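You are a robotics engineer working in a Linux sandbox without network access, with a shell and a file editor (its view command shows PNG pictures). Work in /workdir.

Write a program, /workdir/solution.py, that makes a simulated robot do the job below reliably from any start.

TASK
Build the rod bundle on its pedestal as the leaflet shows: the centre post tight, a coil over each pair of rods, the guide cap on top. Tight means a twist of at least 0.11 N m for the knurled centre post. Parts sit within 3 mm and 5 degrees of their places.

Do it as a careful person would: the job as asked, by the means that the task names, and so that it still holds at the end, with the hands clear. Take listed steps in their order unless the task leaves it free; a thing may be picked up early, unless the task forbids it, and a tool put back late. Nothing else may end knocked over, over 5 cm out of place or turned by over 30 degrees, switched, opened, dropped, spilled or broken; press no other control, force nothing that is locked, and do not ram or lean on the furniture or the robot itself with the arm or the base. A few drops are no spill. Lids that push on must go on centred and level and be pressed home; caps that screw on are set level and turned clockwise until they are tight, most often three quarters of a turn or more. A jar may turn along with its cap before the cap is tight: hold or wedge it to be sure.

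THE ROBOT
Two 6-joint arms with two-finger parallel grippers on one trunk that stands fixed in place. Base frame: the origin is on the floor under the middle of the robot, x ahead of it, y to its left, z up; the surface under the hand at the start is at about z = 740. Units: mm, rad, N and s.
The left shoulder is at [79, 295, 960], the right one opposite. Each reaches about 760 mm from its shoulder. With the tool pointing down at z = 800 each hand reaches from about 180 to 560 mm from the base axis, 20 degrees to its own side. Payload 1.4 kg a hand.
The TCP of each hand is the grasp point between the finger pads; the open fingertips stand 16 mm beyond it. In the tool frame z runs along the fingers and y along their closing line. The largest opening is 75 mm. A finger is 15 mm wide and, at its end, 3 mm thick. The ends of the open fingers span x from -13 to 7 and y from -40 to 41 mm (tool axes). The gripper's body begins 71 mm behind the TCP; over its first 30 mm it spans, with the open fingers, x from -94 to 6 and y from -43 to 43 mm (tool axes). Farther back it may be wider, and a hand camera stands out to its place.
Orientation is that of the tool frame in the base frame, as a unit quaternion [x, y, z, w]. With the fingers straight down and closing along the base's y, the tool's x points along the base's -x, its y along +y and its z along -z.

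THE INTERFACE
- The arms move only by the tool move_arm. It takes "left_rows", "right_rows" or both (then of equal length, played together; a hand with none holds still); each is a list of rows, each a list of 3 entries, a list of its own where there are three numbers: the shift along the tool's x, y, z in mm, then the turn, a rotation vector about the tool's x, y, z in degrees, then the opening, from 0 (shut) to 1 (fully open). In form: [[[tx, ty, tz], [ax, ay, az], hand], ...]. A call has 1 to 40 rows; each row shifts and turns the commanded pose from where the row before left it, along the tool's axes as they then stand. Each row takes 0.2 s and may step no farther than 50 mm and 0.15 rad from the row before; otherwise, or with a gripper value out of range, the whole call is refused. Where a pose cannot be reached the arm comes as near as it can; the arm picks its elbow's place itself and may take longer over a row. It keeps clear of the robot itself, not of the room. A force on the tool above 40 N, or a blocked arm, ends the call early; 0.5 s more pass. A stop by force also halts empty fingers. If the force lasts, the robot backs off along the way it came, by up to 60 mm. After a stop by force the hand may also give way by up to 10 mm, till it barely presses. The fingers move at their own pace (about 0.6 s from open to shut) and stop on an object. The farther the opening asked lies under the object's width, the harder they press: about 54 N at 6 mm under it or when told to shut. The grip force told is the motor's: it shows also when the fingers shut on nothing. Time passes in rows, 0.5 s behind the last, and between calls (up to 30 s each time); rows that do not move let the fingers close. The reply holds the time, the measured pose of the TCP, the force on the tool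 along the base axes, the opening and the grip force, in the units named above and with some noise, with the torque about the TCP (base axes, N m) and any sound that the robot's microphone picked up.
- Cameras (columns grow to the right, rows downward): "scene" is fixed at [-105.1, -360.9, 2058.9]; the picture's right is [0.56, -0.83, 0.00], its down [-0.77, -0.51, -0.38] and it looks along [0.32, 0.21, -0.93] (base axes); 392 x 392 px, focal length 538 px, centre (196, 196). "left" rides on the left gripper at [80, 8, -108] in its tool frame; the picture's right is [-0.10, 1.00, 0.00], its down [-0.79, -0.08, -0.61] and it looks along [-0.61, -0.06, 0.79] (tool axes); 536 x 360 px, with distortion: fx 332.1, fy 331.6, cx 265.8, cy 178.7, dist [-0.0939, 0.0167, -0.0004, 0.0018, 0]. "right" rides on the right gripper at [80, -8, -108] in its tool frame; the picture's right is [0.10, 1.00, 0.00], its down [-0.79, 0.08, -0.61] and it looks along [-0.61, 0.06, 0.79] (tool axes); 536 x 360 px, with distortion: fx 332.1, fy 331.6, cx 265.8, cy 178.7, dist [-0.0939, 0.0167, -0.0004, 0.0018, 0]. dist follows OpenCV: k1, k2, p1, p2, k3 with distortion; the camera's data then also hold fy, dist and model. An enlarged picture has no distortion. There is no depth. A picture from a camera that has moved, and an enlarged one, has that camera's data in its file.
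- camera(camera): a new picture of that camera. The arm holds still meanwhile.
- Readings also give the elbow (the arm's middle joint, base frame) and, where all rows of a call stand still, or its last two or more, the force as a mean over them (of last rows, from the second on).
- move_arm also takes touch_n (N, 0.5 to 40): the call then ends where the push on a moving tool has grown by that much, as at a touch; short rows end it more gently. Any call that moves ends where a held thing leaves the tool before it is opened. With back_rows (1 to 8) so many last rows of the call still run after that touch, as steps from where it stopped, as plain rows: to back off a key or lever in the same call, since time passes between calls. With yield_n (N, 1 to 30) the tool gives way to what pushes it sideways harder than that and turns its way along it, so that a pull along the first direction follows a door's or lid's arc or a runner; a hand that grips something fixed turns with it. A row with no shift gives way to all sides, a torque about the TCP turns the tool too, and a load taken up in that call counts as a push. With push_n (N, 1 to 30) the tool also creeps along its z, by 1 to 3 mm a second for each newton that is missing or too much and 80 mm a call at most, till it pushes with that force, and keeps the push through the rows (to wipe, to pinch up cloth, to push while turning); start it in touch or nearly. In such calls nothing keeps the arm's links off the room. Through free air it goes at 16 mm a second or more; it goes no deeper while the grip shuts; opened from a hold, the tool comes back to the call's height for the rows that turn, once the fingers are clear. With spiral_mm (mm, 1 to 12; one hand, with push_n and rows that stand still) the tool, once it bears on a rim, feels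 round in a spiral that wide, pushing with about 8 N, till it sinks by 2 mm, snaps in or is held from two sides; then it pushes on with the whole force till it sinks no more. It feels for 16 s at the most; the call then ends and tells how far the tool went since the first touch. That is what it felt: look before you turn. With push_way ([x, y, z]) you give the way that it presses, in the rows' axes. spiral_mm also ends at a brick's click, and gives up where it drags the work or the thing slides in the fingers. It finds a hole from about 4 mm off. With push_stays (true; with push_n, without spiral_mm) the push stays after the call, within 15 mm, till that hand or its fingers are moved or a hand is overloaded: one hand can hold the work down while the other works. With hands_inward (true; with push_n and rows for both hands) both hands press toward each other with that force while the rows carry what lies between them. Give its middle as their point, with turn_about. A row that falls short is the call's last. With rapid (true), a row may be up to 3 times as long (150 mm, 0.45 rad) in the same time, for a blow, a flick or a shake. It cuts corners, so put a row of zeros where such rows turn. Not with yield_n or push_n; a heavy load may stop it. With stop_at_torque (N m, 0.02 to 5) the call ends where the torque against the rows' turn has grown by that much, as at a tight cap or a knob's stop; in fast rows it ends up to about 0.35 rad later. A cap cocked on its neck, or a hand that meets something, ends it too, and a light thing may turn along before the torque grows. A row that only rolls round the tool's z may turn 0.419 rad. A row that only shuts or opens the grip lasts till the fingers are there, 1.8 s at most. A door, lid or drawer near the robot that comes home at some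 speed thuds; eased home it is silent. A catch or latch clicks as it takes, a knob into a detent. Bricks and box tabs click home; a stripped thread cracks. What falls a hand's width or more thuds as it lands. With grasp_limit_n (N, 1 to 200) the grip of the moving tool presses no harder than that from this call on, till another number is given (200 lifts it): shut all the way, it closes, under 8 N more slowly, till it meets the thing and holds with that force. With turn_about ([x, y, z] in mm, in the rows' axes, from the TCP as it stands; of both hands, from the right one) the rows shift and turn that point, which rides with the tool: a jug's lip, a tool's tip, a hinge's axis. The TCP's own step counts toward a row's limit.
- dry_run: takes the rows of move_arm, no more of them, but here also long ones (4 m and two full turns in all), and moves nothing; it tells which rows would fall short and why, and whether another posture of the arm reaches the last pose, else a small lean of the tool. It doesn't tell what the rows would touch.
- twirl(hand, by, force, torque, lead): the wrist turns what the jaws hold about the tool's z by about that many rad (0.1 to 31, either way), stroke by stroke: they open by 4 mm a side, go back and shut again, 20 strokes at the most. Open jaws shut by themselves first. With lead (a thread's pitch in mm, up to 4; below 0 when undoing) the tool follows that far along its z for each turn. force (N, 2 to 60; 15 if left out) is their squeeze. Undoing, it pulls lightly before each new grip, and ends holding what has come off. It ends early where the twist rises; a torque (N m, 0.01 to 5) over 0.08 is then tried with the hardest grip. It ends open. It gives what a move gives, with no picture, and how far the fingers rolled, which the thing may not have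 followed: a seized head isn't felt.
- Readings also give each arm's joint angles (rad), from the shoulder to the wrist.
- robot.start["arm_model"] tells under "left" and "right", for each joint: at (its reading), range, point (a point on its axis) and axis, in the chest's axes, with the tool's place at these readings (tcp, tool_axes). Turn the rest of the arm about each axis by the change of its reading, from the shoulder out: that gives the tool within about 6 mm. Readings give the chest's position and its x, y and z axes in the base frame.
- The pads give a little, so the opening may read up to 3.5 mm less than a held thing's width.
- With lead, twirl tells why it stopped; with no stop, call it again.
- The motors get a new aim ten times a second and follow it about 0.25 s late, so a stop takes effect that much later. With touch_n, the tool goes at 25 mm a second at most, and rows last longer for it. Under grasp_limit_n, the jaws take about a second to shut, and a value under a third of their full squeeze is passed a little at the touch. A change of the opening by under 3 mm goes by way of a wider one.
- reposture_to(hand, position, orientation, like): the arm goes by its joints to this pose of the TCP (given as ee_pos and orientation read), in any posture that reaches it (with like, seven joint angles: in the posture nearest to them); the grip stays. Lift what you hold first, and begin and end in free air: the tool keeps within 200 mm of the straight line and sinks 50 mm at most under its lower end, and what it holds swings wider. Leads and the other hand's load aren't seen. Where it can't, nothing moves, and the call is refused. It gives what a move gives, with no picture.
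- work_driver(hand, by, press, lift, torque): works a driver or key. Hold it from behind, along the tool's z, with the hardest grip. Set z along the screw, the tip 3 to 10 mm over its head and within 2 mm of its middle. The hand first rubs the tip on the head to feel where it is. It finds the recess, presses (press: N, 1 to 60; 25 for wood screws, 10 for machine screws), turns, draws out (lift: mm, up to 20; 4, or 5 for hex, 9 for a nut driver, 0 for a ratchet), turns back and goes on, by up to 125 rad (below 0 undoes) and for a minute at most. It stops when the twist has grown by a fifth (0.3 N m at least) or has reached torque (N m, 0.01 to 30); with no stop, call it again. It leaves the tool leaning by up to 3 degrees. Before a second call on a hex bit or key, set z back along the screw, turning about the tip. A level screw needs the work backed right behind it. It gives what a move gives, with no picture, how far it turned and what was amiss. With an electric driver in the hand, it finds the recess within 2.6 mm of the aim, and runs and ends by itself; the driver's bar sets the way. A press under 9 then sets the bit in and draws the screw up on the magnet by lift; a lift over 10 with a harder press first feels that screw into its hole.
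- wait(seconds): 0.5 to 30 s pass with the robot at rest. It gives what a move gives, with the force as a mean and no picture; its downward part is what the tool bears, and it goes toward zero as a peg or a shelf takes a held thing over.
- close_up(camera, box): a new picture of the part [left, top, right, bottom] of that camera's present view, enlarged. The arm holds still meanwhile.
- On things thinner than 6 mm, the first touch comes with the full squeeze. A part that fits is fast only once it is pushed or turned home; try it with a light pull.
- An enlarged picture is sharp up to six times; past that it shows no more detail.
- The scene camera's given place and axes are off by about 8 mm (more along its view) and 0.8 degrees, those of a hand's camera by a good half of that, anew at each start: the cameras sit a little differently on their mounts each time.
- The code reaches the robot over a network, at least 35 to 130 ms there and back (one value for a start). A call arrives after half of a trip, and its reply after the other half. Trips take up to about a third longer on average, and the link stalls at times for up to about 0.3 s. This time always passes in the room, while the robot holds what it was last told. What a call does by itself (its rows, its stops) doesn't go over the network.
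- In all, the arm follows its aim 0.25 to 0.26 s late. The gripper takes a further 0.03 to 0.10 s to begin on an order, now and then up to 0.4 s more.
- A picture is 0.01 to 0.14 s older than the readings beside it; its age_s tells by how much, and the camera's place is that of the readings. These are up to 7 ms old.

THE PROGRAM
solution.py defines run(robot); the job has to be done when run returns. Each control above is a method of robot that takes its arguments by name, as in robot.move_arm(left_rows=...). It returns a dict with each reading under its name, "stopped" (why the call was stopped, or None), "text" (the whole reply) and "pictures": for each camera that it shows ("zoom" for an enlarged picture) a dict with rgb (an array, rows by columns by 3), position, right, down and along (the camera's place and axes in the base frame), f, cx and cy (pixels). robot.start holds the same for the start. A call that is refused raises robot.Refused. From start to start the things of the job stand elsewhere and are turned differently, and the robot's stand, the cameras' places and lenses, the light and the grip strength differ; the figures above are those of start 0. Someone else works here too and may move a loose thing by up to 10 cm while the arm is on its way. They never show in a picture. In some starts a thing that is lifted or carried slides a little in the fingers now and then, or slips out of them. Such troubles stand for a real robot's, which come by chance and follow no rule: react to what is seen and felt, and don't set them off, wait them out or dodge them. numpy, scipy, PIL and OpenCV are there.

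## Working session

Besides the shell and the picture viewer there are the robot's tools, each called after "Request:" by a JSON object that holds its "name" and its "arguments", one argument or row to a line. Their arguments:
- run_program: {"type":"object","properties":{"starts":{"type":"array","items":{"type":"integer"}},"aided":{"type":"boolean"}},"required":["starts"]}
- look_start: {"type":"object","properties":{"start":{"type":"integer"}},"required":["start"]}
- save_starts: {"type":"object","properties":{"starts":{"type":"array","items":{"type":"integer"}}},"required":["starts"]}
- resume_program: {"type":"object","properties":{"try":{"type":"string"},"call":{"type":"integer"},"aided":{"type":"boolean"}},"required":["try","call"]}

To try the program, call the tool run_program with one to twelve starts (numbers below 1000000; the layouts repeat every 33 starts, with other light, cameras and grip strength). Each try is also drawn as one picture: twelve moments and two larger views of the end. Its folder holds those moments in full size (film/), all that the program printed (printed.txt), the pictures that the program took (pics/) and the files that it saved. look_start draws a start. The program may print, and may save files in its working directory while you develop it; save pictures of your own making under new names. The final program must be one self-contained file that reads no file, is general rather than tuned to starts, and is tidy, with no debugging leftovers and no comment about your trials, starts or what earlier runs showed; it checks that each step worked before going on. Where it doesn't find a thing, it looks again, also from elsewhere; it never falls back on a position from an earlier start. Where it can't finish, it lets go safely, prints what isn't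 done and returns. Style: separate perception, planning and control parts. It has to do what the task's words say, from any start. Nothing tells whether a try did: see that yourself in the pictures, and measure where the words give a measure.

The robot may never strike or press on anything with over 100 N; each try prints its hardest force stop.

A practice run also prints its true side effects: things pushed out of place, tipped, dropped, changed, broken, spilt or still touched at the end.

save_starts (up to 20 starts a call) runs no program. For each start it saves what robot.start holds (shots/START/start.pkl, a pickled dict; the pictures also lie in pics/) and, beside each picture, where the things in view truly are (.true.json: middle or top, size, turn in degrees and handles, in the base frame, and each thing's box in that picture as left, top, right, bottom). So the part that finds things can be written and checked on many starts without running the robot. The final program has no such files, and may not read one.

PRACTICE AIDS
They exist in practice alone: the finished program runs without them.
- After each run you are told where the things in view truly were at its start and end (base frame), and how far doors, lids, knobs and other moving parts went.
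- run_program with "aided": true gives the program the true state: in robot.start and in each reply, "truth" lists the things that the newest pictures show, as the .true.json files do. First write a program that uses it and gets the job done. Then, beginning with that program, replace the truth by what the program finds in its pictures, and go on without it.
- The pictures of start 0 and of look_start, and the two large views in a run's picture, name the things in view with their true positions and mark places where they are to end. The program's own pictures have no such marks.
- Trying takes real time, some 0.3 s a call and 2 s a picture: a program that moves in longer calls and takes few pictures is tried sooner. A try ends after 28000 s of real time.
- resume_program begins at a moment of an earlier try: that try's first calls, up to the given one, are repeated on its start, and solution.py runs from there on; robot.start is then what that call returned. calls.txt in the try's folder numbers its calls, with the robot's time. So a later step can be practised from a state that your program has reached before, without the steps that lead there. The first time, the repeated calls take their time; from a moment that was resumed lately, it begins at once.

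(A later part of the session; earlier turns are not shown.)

```bash
cd /workdir && cat src/d_vision.py
```

```text
# =====================================================================================
# Perception: pictures and the fitting of shapes to them
# =====================================================================================
def camera_pose(picture):
    axes = np.array([picture["right"], picture["down"], picture["along"]]).T
    return pose(Rotation.from_matrix(axes).as_matrix(), picture["position"])


class View:
    """An undistorted picture, the pose of its camera, which pixels are hidden, and what may hide more."""

    blockers = ()
    exact = False  # whether the camera's pose was put right by things in the picture

    def __init__(self, picture, camera):
        self.image = cv2.GaussianBlur(picture["rgb"].astype(np.float32), (0, 0), 0.8)
        self.focal, self.centre = picture["f"], np.array([picture["cx"], picture["cy"]]) - 0.5
        self.camera = camera
        self.hidden = np.zeros(self.image.shape[:2], np.uint8)

    @property
    def eye(self):
        return self.camera[:3, 3]

    def project(self, P):
        local = apply(inverse(self.camera), P)
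        return local[..., :2] / np.maximum(local[..., 2:], 1) * self.focal + self.centre

    def rays(self, pixels):
        flat = (np.asarray(pixels, float) - self.centre) / self.focal
        return unit(np.concatenate([flat, np.ones(flat.shape[:-1] + (1,))], -1)) @ self.camera[:3, :3].T

    def at_height(self, pixels, z):
        rays = self.rays(pixels)
        return self.eye + rays * (z - self.eye[2]) / np.minimum(rays[..., 2:], -1e-3)

    def scale(self, point):
        """Pixels per mm at a point."""
        return self.focal / max(apply(inverse(self.camera), point)[2], 1)

    def silhouette(self, pieces):
        mask = np.zeros_like(self.hidden)
        for piece in pieces:
            outline = cv2.convexHull(np.int32(np.clip(self.project(piece), -2e4, 2e4) * 16))
            cv2.fillConvexPoly(mask, outline, 1, shift=4)
        return mask

    def without(self, pieces, border=2):
        """The same view, with what these convex pieces cover counted as hidden."""
        other = copy(self)
        other.hidden = self.hidden | cv2.dilate(self.silhouette(pieces), np.ones((2 * border + 1,) * 2, np.uint8))
        return other

    def among(self, things):
        """The same view, with these things hiding whatever lies behind or within them."""
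        other = copy(self)
        other.blockers = things
        return other

    def patch(self, layer, point, mm, pixels):
        """A small square view around a point, and a layer of this picture as it lies in that view."""
        other, factor = copy(self), pixels / (mm * self.scale(point))
        offset = pixels / 2 - self.project(point) * factor
        other.focal, other.centre = self.focal * factor, self.centre * factor + offset
        other.hidden = np.zeros((pixels, pixels), np.uint8)
        smooth = cv2.GaussianBlur(np.float32(layer), (0, 0), 0.4 / factor)
        return other, cv2.warpAffine(smooth, np.c_[np.eye(2) * factor, offset], (pixels, pixels))

    def lookup(self, layer, pixels, outside=0):
        x, y = np.moveaxis(np.rint(pixels).astype(int), -1, 0)
        rows, columns = layer.shape
        inside = (x > 2) & (x < columns - 3) & (y > 2) & (y < rows - 3)
        return np.where(inside, layer[y.clip(0, rows - 1), x.clip(0, columns - 1)], outside)

    def shows(self, P):
        return self.lookup(self.hidden, self.project(P), 1) == 0


def visible_edges(view, shape, T):
    eye = apply(inverse(T), view.eye)
    edges = shape.edges(eye)
    edges = edges[view.shows(apply(T, edges[:, :3]))]
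    steps = np.r_[0.7, 1.5, 2.5, 4, 6, 8:60:3.0][:, None]
    toward_eye = edges[:, None, :3] + unit(eye - edges[:, :3])[:, None] * steps
    edges = edges[(shape.distance(toward_eye) > -0.12).all(1)]
    steps = np.arange(2, 150, 4.0)
    P = apply(T, edges[:, :3])
    toward_eye, free = P[:, None] + unit(view.eye - P)[:, None] * steps[:, None], np.ones(len(P), bool)
    for thing in view.blockers if len(P) else ():
        if distance(toward_eye[::4, ::2], thing.middle).min() < thing.shape.size / 2 + 10:
            free &= (thing.distance(toward_eye) > np.minimum(0.1 * steps - 0.7, 1.5)).all(1)
    return edges[free]


def match_edges(view, T, edges, window, shadowed=False):
    """Seeks each edge along its normal in the picture; gives the place, the normal and a weight.

    A shadowed thing is told from green or blue ground by its hue alone."""
    pixels = view.project(apply(T, edges[:, :3]))
    normal = unit((edges[:, 3:6] @ (inverse(view.camera) @ T)[:3, :3].T)[:, :2])
    offsets = np.arange(-window - 1, window + 1.01, 0.5)
    across = pixels[:, None] + normal[:, None] * offsets[:, None]
    along = normal[:, None, ::-1] * (-1.5, 1.5)
    profile = sum(cv2.remap(view.image, np.float32(across + k * along), None, cv2.INTER_CUBIC,
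                            borderMode=cv2.BORDER_REPLICATE) for k in (-1, 0, 1)) / 3
    slope, offsets = profile[:, 2:] - profile[:, :-2], offsets[1:-1]
    strength = np.linalg.norm(slope, axis=2) / 1.7
    if shadowed:
        hue = 100 * np.log(np.maximum(profile[..., 1], 5) / np.maximum(profile[..., 0], 5))
        strength = np.where(hue.max(1, keepdims=True) > 12, hue[:, 2:] - hue[:, :-2], strength)
    strength = np.where(edges[:, 6:].any(1)[:, None], np.einsum("nkc,nc->nk", slope, edges[:, 6:]), strength)
    before, middle, after = strength[:, :-2], strength[:, 1:-1], strength[:, 2:]
    peaks = np.where((middle >= after) & (middle > before), np.maximum(middle, 0), 0)
    best = np.arange(len(edges)), np.argmax(np.sqrt(peaks) * np.exp(-0.5 * (offsets[1:-1] / window) ** 2), 1)
    refinement = 0.25 * (before - after)[best] / np.minimum((before - 2 * middle + after)[best], -1e-6)
    found = pixels + normal * (offsets[1:-1][best[1]] + refinement.clip(-0.5, 0.5))[:, None]
    return found, normal, np.where(peaks[best] > 1.2, np.minimum(peaks[best] / 4, 1), 0)


def fit_edges(view, thing):
    """The thing as this view shows it: its edges fitted to the picture, under its pose as a prior.

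    A seventh unknown takes up the blur that makes all outlines look a little wider or narrower."""
    shape, T, swell = thing.shape, thing.pose, 0.0
    scale = view.scale(apply(T, shape.middle))
    prior = np.zeros((7, 7))
    prior[:6, :6], prior[6, 6] = np.linalg.inv(thing.cov), (0.25 + shape.blur * scale) ** -2
    doubt = np.sqrt(np.trace(thing.cov[:3, :3]) / 3 + np.trace(thing.cov[3:, 3:]) / 3 * (shape.size / 4) ** 2)
    widest = np.clip(2 * doubt * scale, 4, np.clip(shape.size * scale / 12, 4, 22))
    for window in np.r_[np.geomspace(widest, 2, 3 + int(widest / 5)), 2]:
        edges = visible_edges(view, shape, T)
        if len(edges) < 12:
            return Thing(shape, thing.pose, thing.cov)
        found, normal, weight = match_edges(view, T, edges, window, shape is ROD and T[2, 2] < 0.6)
        for tolerance in np.maximum(window / np.array([1, 1.75, 2.5]), 0.8):
            to_camera = inverse(view.camera) @ T
            P = apply(to_camera, edges[:, :3])
            error = ((found - view.project(apply(T, edges[:, :3]))) * normal).sum(1) - swell
            slope = np.c_[normal, -(normal * P[:, :2]).sum(1) / P[:, 2]] * view.focal / P[:, 2:] @ to_camera[:3, :3]
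            J = np.c_[slope, np.cross(edges[:, :3], slope), np.ones(len(P))]
            w = weight / (1 + (error / tolerance) ** 2) ** 2 / tolerance ** 2
            information = J.T @ (J * w[:, None]) + prior
            so_far = np.r_[untwist(inverse(thing.pose) @ T), swell]
            step = np.linalg.solve(information, J.T @ (w * error) - prior @ so_far)
            T, swell = T @ twist(step[:6]), swell + step[6]
    met = (weight > 0.3) & (abs(error) < 1.2)
    return Thing(shape, T, np.linalg.inv(information)[:6, :6], float(met.mean()), int(met.sum()))


def merit(fit):
    """How much speaks for a fit: the edges that were found, less a part of those that weren't."""
    return fit.found * (1.7 - 0.7 / max(fit.score, 0.1))


def refit(view, thing, mm, degrees):
    """The thing as a further view shows it, given that it may seem to have moved by so much."""
    return fit_edges(view, Thing(thing.shape, thing.pose, thing.cov + spread(thing.pose, mm, degrees)))


def refit_nearby(view, thing, mm, degrees):
    """The same; where the fit is poor, the thing is also sought a little aside."""
    best = refit(view, thing, mm, degrees)
    if best.score < 0.75:
        fits = [refit(view, replace(thing, pose=shift(aside) @ thing.pose), mm, degrees)
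                for aside in np.vstack([circle(3.5, (0, 0, 0), 6), circle(7, (0, 0, 0), 10)])]
        best = max([best] + fits, key=lambda fit: merit(fit) - distance(fit.middle, thing.middle))
    return best
```

```bash
cd /workdir && cat src/e_finding.py
```

```text
# =====================================================================================
# Perception: finding the things, and where the hands truly are
# =====================================================================================
def colour_features(image):
    """Red and blue against green, and brightness, all as logarithms."""
    logs = np.log(image + 2)
    return logs[..., 0] - logs[..., 1], logs[..., 2] - logs[..., 1], logs.mean(-1)


class Palette:
    """Tells colours apart relative to the green table, as each camera has a cast of its own."""

    def __init__(self, views):
        red, blue, light = colour_features(np.vstack([view.image for view in views]))
        green = (red > -0.5) & (red < -0.12) & (blue > -0.3) & (blue < 0) & (light > 3.5)
        self.red, self.blue, self.light = (np.median(feature[green]) for feature in (red, blue, light))

    def masks(self, view):
        red, blue, light = colour_features(view.image)
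        red, blue = red - self.red, blue - self.blue
        table = (np.hypot(red, blue) < 0.09) & (view.hidden == 0)
        light = light - (np.percentile(light[table], 70) if table.mean() > 0.03 else self.light)
        copper = (red > 0.47) & (blue < -0.1)
        cream = (red > 0.17) & (red < 0.4) & (blue > -0.16) & (blue < 0.03) & (light > -0.25)
        near_copper = cv2.dilate(np.uint8(copper), np.ones((5, 5), np.uint8)) > 0
        masks = {"table": table, "copper": copper, "cream": cream, "blue": blue > 0.7, "bluish": blue > 0.38,
                 "brass": (red > 0.15) & (blue < -0.16) & ~near_copper,
                 "white": (red > 0.12) & (blue > 0.04) & (blue < 0.25) & (light > -0.4),
                 "black": (red > 0.08) & (blue > 0.03) & (blue < 0.36) & (light < -0.55)}
        return {name: mask & (view.hidden == 0) for name, mask in masks.items()}


def blob_places(view, mask, shape):
    """Middles of the patches of a mask that have about the size of this shape."""
    mask = cv2.morphologyEx(np.uint8(mask), cv2.MORPH_CLOSE, np.ones((3, 3), np.uint8))
    mask = cv2.morphologyEx(mask, cv2.MORPH_OPEN, np.ones((3, 3), np.uint8))
    _, _, stats, centres = cv2.connectedComponentsWithStats(mask)
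    stand = shape.standing(shape.postures[0], TABLE_Z)
    places = []
    for area, centre in zip(stats[1:, cv2.CC_STAT_AREA], centres[1:]):
        place = view.at_height(centre, apply(stand, shape.middle)[2])
        if area > 12 and distance(place, view.eye) < 750:
            expected = view.silhouette(Thing(shape, shift(place * (1, 1, 0)) @ stand).pieces()).sum()
            if 0.2 * expected < area < 3.5 * expected:
                places.append(place)
    return places


def outline_guesses(view, mask, shape, place, stands):
    """Poses over the origin, each moved to where its outline covers the mask best near a place.

    Gives those poses, how much they cover, and what share of their outline that is."""
    likely = np.where(view.hidden, 0, np.where(mask, 1, -0.7))
    patch, likely = view.patch(likely, place, 2.2 * shape.size, 110)
    guesses = []
    for stand in stands:
        height = apply(stand, shape.middle)[2]
        middle = patch.at_height((55, 55), height)
        outline = patch.silhouette(Thing(shape, shift(middle * (1, 1, 0)) @ stand).pieces())
        cover = cv2.matchTemplate(likely, np.float32(outline[20:90, 20:90]), cv2.TM_CCORR)
        _, best, _, corner = cv2.minMaxLoc(cover)
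        middle = patch.at_height(np.add(corner, 35), height)
        guesses.append((shift(middle * (1, 1, 0)) @ stand, best, best / max(outline.sum(), 1)))
    return [np.array(column) for column in zip(*guesses)]


def best_spin(view, fit):
    """A fit in that turn about its axis which shows the small marks best."""
    turned = [fit.pose @ turn("z", spin * DEG) for spin in fit.shape.spins]
    return max((fit_edges(view, Thing(fit.shape, T, spread(T, 1.5, (3, 3, 8), T))) for T in turned),
               key=lambda other: other.score) if len(turned) > 1 else fit


def recognise(view, mask, shape, place, postures, floors, tries=4):
    """The best fit of a shape near a place; its score is for both edges and colour."""
    stands = [shape.standing(posture, floor) for posture in postures for floor in floors]
    poses, covers, shares = outline_guesses(view, mask, shape, place, stands)
    order = np.argsort(-covers)[:tries]
    if shares[order[0]] < 0.1:
        return None
    fits = [fit_edges(view, Thing(shape, T, spread(T, (4, 4, 3 + len(floors)), 6))) for T in poses[order]]
    best = best_spin(view, fits[np.argmax([fit.score for fit in fits] + covers[order] / covers.max())])
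    outline = (view.silhouette(best.pieces()) > 0) & (view.hidden == 0)
    best.score *= min(1.0, mask[outline].sum() / (0.45 * outline.sum() + 1))
    return best


def colour_share(view, masks, thing):
    """The share of a thing's visible outline that has its colour just inside; of a rod, only the nose counts."""
    edges = visible_edges(view, thing.shape, thing.pose)
    if thing.shape is ROD:
        edges = edges[(edges[:, 2] > ROD.NOSE + 1) & (edges[:, 2] < ROD.LENGTH - 2)]
    inside = view.project(apply(thing.pose, edges[:, :3] - 1.8 * edges[:, 3:6]))
    return view.lookup(masks[thing.shape.colour], inside).sum() / max(len(edges), 1)


def fit_in_all(views, thing):
    """A thing fitted to several views in turn, with the mean of their scores."""
    fits = [thing]
    for view in views * 2:
        fits.append(refit(view, fits[-1], 0.7, 0.5))
    fits = fits[-len(views):]
    return replace(fits[-1], score=np.mean([fit.score for fit in fits]), found=sum(fit.found for fit in fits))


def recognise_anyhow(views, shape, place):
    """The best fit of a shape near a place, in any posture and at any height, from views with their masks."""
    heights = place[2] + np.arange(-30, 31, 4.0)
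    around = np.stack(grid(*[np.linspace(-0.7, 0.7, 25) * shape.size] * 2, heights - place[2]), -1) + place
    inside = np.all([view.lookup(masks[shape.colour] | (view.hidden > 0), view.project(around), True)
                     for view, masks in views], axis=0)
    inside &= np.any([view.lookup(masks[shape.colour], view.project(around)) for view, masks in views], axis=0)
    if not inside.any():
        return None
    middle = np.median(around[inside], axis=0)
    stands = rise(middle[2]) @ shape.any_postures @ shift(-shape.middle)
    guesses = [outline_guesses(view, masks[shape.colour] & (view.hidden == 0), shape, middle, stands)
               for view, masks in views]
    order = np.argsort(-sum(covers / max(covers.max(), 1) for _, covers, _ in guesses))[:16]
    views = [view for view, _ in views]
    starts = [best_spin(views[0], fit_edges(views[0], Thing(shape, T, spread(T, 5, 10)))) for T in guesses[0][0][order]]
    return max((fit_in_all(views, start) for start in starts), key=merit)


def find_fingertips(view, opening):
    """How far the fingers are shifted from where the camera's given place would have them."""
    shape = Fingertips(opening)
    edges = shape.edges(view.eye)
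    shifts = shift(np.stack(grid(*[np.arange(-18, 18.1, 1.5)] * 3), -1))
    light = colour_features(view.image)[2]
    contrast = sum(side * view.lookup(light, view.project(apply(shifts, edges[:, :3] + side * edges[:, 3:6])))
                   for side in (1, -1))
    T = shifts[np.argmax(contrast.clip(-0.5, 0.5).mean(1))]
    return fit_edges(view, Thing(shape, T, spread(T, 3, 0.01)))


def find_leaflet(views):
    """The leaflet's pose from pairs of a view and its masks: white within its border, table around it."""
    half, along = LEAFLET.WIDTH / 2, np.linspace(-0.9, 0.9, 13) * LEAFLET.WIDTH / 2
    heights = np.linspace(15, 200, 7)

    def border(gap):
        front = np.c_[0 * along - gap, along, 0 * along] if gap > 0 else LEAFLET.sheet(along, 0 * along - gap)
        return np.vstack([front, LEAFLET.sheet(*grid((-half - gap, half + gap), heights))])

    best = np.array([600.0, 0, 0])
    for steps, counts, gap in (((12, 20, 5 * DEG), (18, 15, 3), 14), ((3, 4, 1.25 * DEG), (6, 7, 4), 5)):
        x, y, yaw = grid(*[b + s * np.arange(-n, n + 1) for b, s, n in zip(best, steps, counts)])
        poses = shift(np.c_[x, y, 0 * x + TABLE_Z]) @ turn("z", yaw)
        inner, outer = apply(poses, border(-gap)), apply(poses, border(gap))
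        votes = sum((view.lookup(masks["white"], view.project(inner))
                     & view.lookup(masks["table"], view.project(outer))).sum(1) for view, masks in views)
        winners = votes >= 0.95 * votes.max()
        best = np.array([x[winners].mean(), y[winners].mean(), yaw[winners].mean()])
    return Thing(LEAFLET, shift((best[0], best[1], TABLE_Z)) @ turn("z", best[2]), fitted=True)


def table_bounds(views):
    """The least and greatest x and y at which the table is seen."""
    points = []
    for view, masks in views:
        solid = cv2.erode(np.uint8(masks["table"]), np.ones((7, 7), np.uint8))
        points.append(view.at_height(np.argwhere(solid[::3, ::3])[:, ::-1] * 3, TABLE_Z))
    return np.percentile(np.vstack(points)[:, :2], (0.1, 99.9), axis=0)


def bare_spots(views):
    """Places on the table, each with the radius within which nothing but table was seen."""
    x, y = np.arange(150, 700, 10), np.arange(-600, 600, 10)
    cells = np.stack(grid(x, y, [TABLE_Z]), -1)
    bare = np.any([view.lookup(masks["table"], view.project(cells)) for view, masks in views], axis=0)
    room = cv2.distanceTransform(np.pad(np.uint8(bare).reshape(len(x), -1), 1), cv2.DIST_L2, 5)[1:-1, 1:-1]
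    return np.c_[cells, 10 * room.ravel()][bare]


def update_stock(scene, views, shape, upset=False):
    """Brings the loose things of one kind up to date with wide views, given as pairs with their masks."""
    alike = (PEDESTAL, COLLAR) if shape is COLLAR or not upset else ()
    backdrop = [box_corners(*scene.SHELF)] + [piece for thing in scene.things for piece in thing.pieces()
                                              if thing.fitted and thing.shape in (LEAFLET, shape, *alike)]
    views = [(view.without(backdrop, 4), masks) for view, masks in views]
    places, near = [], 12 + shape.size / 4
    for view, masks in views:
        mask = masks[shape.colour] & (view.hidden == 0)
        places += [(view, mask, place) for place in blob_places(view, mask, shape) if scene.on_table(place)]
    for thing in scene.loose(shape):
        in_view = any(distance(view.eye, thing.middle) < 450 and view.shows(apply(thing.pose, shape.corners)).all()
                      for view, _ in views)
        seen = any(distance(place[:2], thing.middle[:2]) < near for *_, place in places)
        if in_view and not seen and not thing.inspected:
            scene.things.remove(thing)
    places.sort(key=lambda entry: -entry[0].shows(circle(shape.size / 2, entry[2], 12)).mean()
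                + distance(entry[0].eye, entry[2]) / 1000)
    tried = []
    for view, mask, place in places:
        known = any(distance(place[:2], thing.middle[:2]) < near and thing.score > 0.7 and thing.found > 45
                    for thing in scene.loose(shape))
        if known or sum(distance(place, old) < near for old in tried) > 1:
            continue
        tried.append(place)
        floors = scene.floors(shape, place) if upset else scene.floors()
        fit = recognise(view, mask, shape, place, shape.all_postures if upset else shape.postures, floors, 3)
        if fit and fit.score > (0.25 if upset else 0.35) + 0.12 * scene.letdowns(fit):
            rivals = [fit] + [thing for thing in scene.loose(shape) if distance(fit.middle, thing.middle) < near]
            scene.things = [thing for thing in scene.things if thing not in rivals]
            scene.things.append(max(rivals, key=merit))
    for thing in sorted(scene.loose(shape), key=merit):
        if scene.missing(shape) < 0:
            scene.things.remove(thing)


def racked_rods(rack, places=RACK.PLACES):
    poses = [shift(apply(rack.pose, place - UP * RACK.DEPTH)) for place in places]
    return [Thing(ROD, T, spread(T, 0.7, (1.5, 1.5, 0.1))) for T in poses]


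def nose_absent(view, masks, rod):
    """Whether a view shows the place of a rod's nose with nothing blue at it."""
    nose = apply(rod.pose, UP * ROD.BLUE)
    around = nose + np.stack(grid(*[(-3, 0, 3)] * 3), -1)
    return bool(view.shows(nose)) and not view.lookup(masks["blue"], view.project(around)).any()


def find_rack(scene, view, masks, near, places):
    """The rack near a point: cream within the border of its top, and a blue nose over each of these places."""
    noses = places + UP * (ROD.BLUE - RACK.DEPTH)
    cream = masks["cream"] & (view.silhouette(scene.fitted(PEDESTAL)[0].pieces()) == 0)
    others = [thing for thing in scene.things if scene.holder(thing).shape is not RACK]
    to_blue = cv2.distanceTransform(np.uint8(~masks["blue"]), cv2.DIST_L2, 3) / view.scale(near + 100 * UP)

    def ranked(T, steps, counts, gap):
        x, y, yaw = grid(*[step * np.arange(-n, n + 1) for step, n in zip(steps, counts)])
        poses = T @ shift(np.c_[x, y, 0 * x]) @ turn("z", yaw * DEG)
        inner, outer, under = (view.lookup(cream, view.project(apply(poses, points))) for points in
                               (RACK.border(-gap), RACK.border(gap), RACK.border(gap) - 2 * UP * RACK.HALF))
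        nose_gaps = view.lookup(to_blue, view.project(apply(poses, noses)), 99)
        return poses[np.argsort(-(inner & ~(outer & under)).sum(1) - 3 * np.exp(-(nose_gaps / gap) ** 2).sum(1))]

    rough, fits = ranked(shift(np.r_[near[:2], RACK.TOP]), (9, 9, 8), (13, 13, 22), 9), []
    for _ in range(4):
        T = ranked(rough[0], (2, 2, 1.5), (6, 6, 5), 2.5)[0]
        rough = rough[distance(apply(rough, RACK.PLACES[:1])[:, 0], apply(rough[0], RACK.PLACES[0])) > 15]
        rack = Thing(RACK, T, spread(T, (4, 4, 2), (0.4, 0.4, 2)))
        rack = fit_edges(view.among(others + racked_rods(rack, places)), rack)
        absent = sum(nose_absent(view, masks, rod) for rod in racked_rods(rack, places))
        fits.append(replace(rack, score=rack.score * 0.88 ** absent))
    return max(fits, key=merit)


def spot_rack(scene, views):
    """The full rack, from the wide view that shows it best."""
    backdrop = [piece for thing in scene.things if thing.fitted for piece in thing.pieces()]
    best = Thing(RACK, np.eye(4))
    for view, masks in views:
        for place in blob_places(view, masks["cream"] & (view.without(backdrop, 4).hidden == 0), RACK):
            if scene.on_table(place) and merit(best) < 65:
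                best = max(best, find_rack(scene, view, masks, place, RACK.PLACES), key=merit)
    return best


def bar_likeness(view, masks):
    """From 0 to 1, how clearly each pixel lies on a bar about as wide as a rod: a dark or a less green one."""
    size = int(4.5 * ROD.RADIUS * view.scale(view.at_height(view.centre, TABLE_Z))) | 1
    disc = cv2.getStructuringElement(cv2.MORPH_ELLIPSE, (size, size))
    red, _, light = colour_features(view.image)
    least, most = (cv2.morphologyEx(red, kind, disc) for kind in (cv2.MORPH_OPEN, cv2.MORPH_CLOSE))
    green = np.median(red[masks["table"]]) if masks["table"].any() else -0.26
    dark = (least > green + 0.14) | (most > green + 0.25)
    bar = np.maximum((least < green + 0.14) * (red - least) / 0.16,
                     dark * cv2.morphologyEx(light, cv2.MORPH_BLACKHAT, disc) / 0.3)
    return np.clip(bar - 0.2, 0, 1) * (view.hidden == 0)


def may_rest(scene, poses):
    """Whether a rod could rest at each pose: clear of other things, and level, upright or leaning on one of them."""
    axis = apply(poses, np.outer(np.linspace(5, ROD.LENGTH - 5, 12), UP))
    gaps = scene.gaps_at(axis, [rod for rod in scene.loose(ROD) if scene.holder(rod) is rod])
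    leans = np.where(axis[..., 2] > np.percentile(axis[..., 2], 30, axis=1, keepdims=True), gaps, np.inf).min(1) < 10
    return (gaps.min(1) > -2) & (leans | (abs(poses[:, 2, 2]) < 0.08) | (poses[:, 2, 2] > 0.998))


def trace_rod(scene, views, pixel):
    """The rod whose nose the first view shows at a pixel, along whichever way all views show a bar."""
    view, postures = views[0][0], all_ways(steepest=120, step=3)
    ray, poses = view.rays(pixel), []
    for floor in [TABLE_Z] + scene.floors(ROD, view.at_height(pixel, TABLE_Z)):
        height = floor + ROD.RADIUS + np.maximum(*np.outer((ROD.BLUE, ROD.BLUE - ROD.LENGTH), postures[:, 2, 2]))
        poses.append(shift(view.eye + np.outer((height - view.eye[2]) / ray[2], ray)) @ postures @ rise(-ROD.BLUE))
    poses = np.vstack(poses)
    body, beyond, nose = (apply(poses, np.outer(heights, UP))
                          for heights in (np.arange(3, 96, 6), (-7, -12, -17), [ROD.BLUE]))
    votes = 1.5 * (abs(poses[:, 2, 2]) < 0.01) + 6 * may_rest(scene, poses)
    for other, masks in views:
        slack = np.ones((1 if other is view else int(5 * other.scale(nose[0, 0])) | 1,) * 2, np.uint8)
        bars, blue = cv2.dilate(bar_likeness(other, masks), slack), cv2.dilate(np.uint8(masks["bluish"]), slack)
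        votes += (other.lookup(bars, other.project(body)).sum(1) - other.lookup(bars, other.project(beyond)).sum(1)
                  + 4 * other.lookup(blue, other.project(nose))[:, 0]) * (1 if other is view else 0.6)
    fits = [fit_edges(view, Thing(ROD, T, spread(T, 2, (2, 2, 0.1), T @ rise(ROD.BLUE))))
            for T in poses[np.r_[np.argsort(-votes)[:5], np.argmax(votes * (poses[:, 2, 2] > 0.9999))]]]
    return max(fits, key=merit)


def stray_noses(scene, view, masks, known):
    """The pixels at which a view shows what may be a blue nose, other than these rods'; the bluest first."""
    print_area = LEAFLET.sheet(*grid((-LEAFLET.WIDTH / 2, LEAFLET.WIDTH / 2), (25, LEAFLET.LENGTH)))
    hidden = [box_corners(*scene.SHELF), apply(scene.fitted(LEAFLET)[0].pose, print_area)]
    around_nose = np.vstack([circle(8, UP * z, 8) for z in (ROD.NOSE - 3, ROD.LENGTH + 3)])
    hidden += [apply(rod.pose, around_nose) for rod in known]
    free, blueness, noses = view.without(hidden, 3).hidden == 0, colour_features(view.image)[1], []
    for colour in ("bluish", "blue"):
        mask = cv2.morphologyEx(np.uint8(masks[colour]), cv2.MORPH_CLOSE, np.ones((3, 3), np.uint8))
        _, labels, stats, centres = cv2.connectedComponentsWithStats(mask)
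        for label, (area, centre) in enumerate(zip(stats[:, cv2.CC_STAT_AREA], centres)):
            place = view.at_height(centre, TABLE_Z)
            scale = view.scale(place)
            if (label and scene.on_table(place) and 20 < area / scale ** 2 < 400 and view.lookup(free, centre)
                    and all(distance(centre, other) > 12 * scale for _, other in noses)):
                noses.append((np.percentile(blueness[labels == label], 80), centre))
    return [centre for _, centre in sorted(noses, key=lambda nose: -nose[0])]


def update_rods(scene, view, masks):
    """Adds the missing rods that a wide view shows: standing in the rack, or strayed."""
    for rod in racked_rods(scene.loose(RACK)[0]):
        if (scene.missing(ROD) > 0 and not nose_absent(view, masks, rod)
                and all(distance(other.middle, rod.middle) > 15 for other in scene.loose(ROD))):
            fit = refit(view.among(scene.things), rod, 2.0, 1.0)
            if fit.score > 0.7 + 0.1 * scene.letdowns(fit) and fit.found > 15:
                scene.things.append(rod)
    fits = [trace_rod(scene, [(view, masks)], pixel)
            for pixel in stray_noses(scene, view, masks, scene.loose(ROD) + scene.fitted(ROD))[:3]]
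    for fit in sorted(fits, key=merit, reverse=True)[:max(scene.missing(ROD), 0)]:
        if fit.score > 0.65 + 0.1 * scene.letdowns(fit) and fit.found > 45:
            scene.things.append(fit)


def pinched(shape, T, frame):
    """A part that was at T in the tool's frame, once the pads have squared and centred it."""
    point = apply(frame, PAD)
    T = turned_about(T, aligning(T[:3, 2], T[:3, 2] * (1, 0, 1)), apply(T, point))
    T = shift(-apply(T, point) * (0, 1, 0)) @ T
    return Thing(shape, T, spread(T, (1.5, 0.5, 1.0), (1.0, 2.5, 2.5), shift(PAD)))


def nose_slide(view, blue, T):
    """How far a rod that was at T has slid along itself, going by where its blue nose is seen."""
    heights, slides = np.arange(92.5, 126), np.arange(-25.0, 13)
    radii = np.interp(heights, (ROD.TAPER, ROD.LENGTH), (ROD.RADIUS, ROD.TIP))
    facing = unit(apply(inverse(T), view.eye) * (1, 1, 0))
    P = apply(T @ rise(slides), np.outer(radii, facing) + np.outer(heights, UP))
    seen, nose = view.lookup(blue, view.project(P)), (heights > ROD.NOSE) & (heights < ROD.LENGTH)
    votes = np.where(nose, 2 * seen - view.shows(P), -seen).sum(1)
    best = np.argmax(votes)
    return slides[best] if votes[best] > max(votes[abs(slides) < 2].max() + 2, 6) else 0.0


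def fit_held(view, masks, tool, held):
    """The part in a hand, in the tool's frame.  Where it isn't as before, it is sought slid and swung."""
    T = tool @ held.pose
    loose = spread(T, (2, 0.5, 2), (1, 4, 3), tool @ shift(PAD))
    slid = nose_slide(view, masks["blue"], T) if held.shape is ROD else 0.0
    T = T @ rise(slid)
    best = fit_edges(view, Thing(held.shape, T, loose if slid else held.cov + loose / 50))
    slides = (0,) if held.shape is ROD else range(-15, 16, 5)
    for enough, gain, slides, swings in ((0.93, 6, (0,), (0,)), (0.7, 15, slides, range(-30, 31, 6))):
        if best.score < enough:
            pads, axis = apply(tool, PAD), np.r_[0, 0, 0, tool[:3, 1]]
            starts = [turned_about(T @ rise(float(slide)), twist(axis * swing * DEG), pads)
                      for slide, swing in zip(*grid(slides, swings))]
            fit = max((fit_edges(view, Thing(held.shape, start, loose)) for start in starts), key=merit)
            fit = fit_edges(view, Thing(held.shape, fit.pose, loose))
            if merit(fit) > merit(best) + gain and fit.found > best.found + gain / 2:
                best = fit
    return replace(best, pose=inverse(tool) @ best.pose)


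def foot_on(view, T, level):
    """Where a rod near pose T meets a light face at a level: going down the rod, the first step to brighter."""
    eye = apply(inverse(T), view.eye)
    rim = circle(ROD.RADIUS - 0.5, (0, 0, 0), 36)
    feet = T @ rise((level - T[2, 3]) / T[2, 2] + np.arange(12, -12, -0.2))
    pixels = view.project(apply(feet, rim[unit(rim) @ unit(eye * (1, 1, 0)) > 0.6]))
    light = cv2.remap(colour_features(view.image)[2], np.float32(pixels), None, cv2.INTER_LINEAR,
                      borderMode=cv2.BORDER_REPLICATE).mean(1)
    steps = light[6:] - light[:-6]
    peaks = 4 + np.flatnonzero((steps[1:-1] >= steps[:-2]) & (steps[1:-1] > steps[2:])
                               & (steps[1:-1] > max(0.1, 0.4 * steps.max())))
    if not len(peaks) or view.lookup(view.hidden, pixels[max(peaks[0] - 12, 0):peaks[0] + 5]).any():
        return None
    return view.at_height(view.project(feet[peaks[0], :3, 3]), level)


def with_foot_at(T, foot):
    """The pose of a held rod, swung and slid in the pads so that its lower end is at a point."""
    swung = turned_about(T, aligning(T[:3, 3] - PAD, foot - PAD), PAD)
    return pose(swung[:3, :3], foot)


@dataclass
class Sighting:
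    """The pedestal as fitted in the frame of a tool, and the joint angles at the time."""

    kinematics: Kinematics
    joints: np.ndarray
    pedestal: Thing


def calibrate(sightings):
    """Fits the errors of the arms so that all sightings agree on a level pedestal; gives that pedestal."""
    groups = []
    first = sightings[0].kinematics.tool(sightings[0].joints) @ sightings[0].pedestal.pose
    start = np.r_[first[:2, 3], np.arctan2(first[1, 0], first[0, 0])]
    for kinematics in {sighting.kinematics: None for sighting in sightings}:
        own = [sighting for sighting in sightings if sighting.kinematics is kinematics]
        q = np.array([sighting.joints for sighting in own])
        seen, weights = [], []
        for sighting, tool in zip(own, kinematics.tool(q)):
            T = sighting.pedestal.pose
            quarter = QUARTERS[np.argmax((tool @ T @ QUARTERS)[:, :3, 0] @ first[:3, 0])]
            cov = sighting.pedestal.cov + spread(T, 0.35, 0.12)
            seen.append((T, inverse(quarter)))
            weights.append(np.linalg.cholesky(np.linalg.inv(cov)).T)
        groups.append((kinematics, q, kinematics.gravity_torque(q), *np.swapaxes(seen, 0, 1), np.array(weights)))

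    def pedestal_pose(x):
        return shift((x[0], x[1], TABLE_Z + PEDESTAL.HEIGHT)) @ turn("z", x[2])

    def residuals(x):
        parts = [x[3:]]
        for (kinematics, q, torque, seen, quarters, weights), errors in zip(groups, x[3:].reshape(-1, 24)):
            kinematics.errors = errors * kinematics.ERROR_SIZE
            miss = untwist(inverse(kinematics.tool(q, torque) @ seen) @ pedestal_pose(x) @ quarters)
            miss = np.einsum("nij,nj->ni", weights, miss)
            parts.append((miss / (1 + (miss ** 2).sum(1, keepdims=True) / 25) ** 0.25).ravel())
        return np.concatenate(parts)

    x = least_squares(residuals, np.r_[start, np.zeros(24 * len(groups))], x_scale="jac").x
    misfit = np.sqrt(np.mean(residuals(x)[len(x) - 3:] ** 2))
    return Thing(PEDESTAL, pedestal_pose(x), spread(pedestal_pose(x), 0.3, 0.1), 1 / max(misfit, 1), fitted=True)
```

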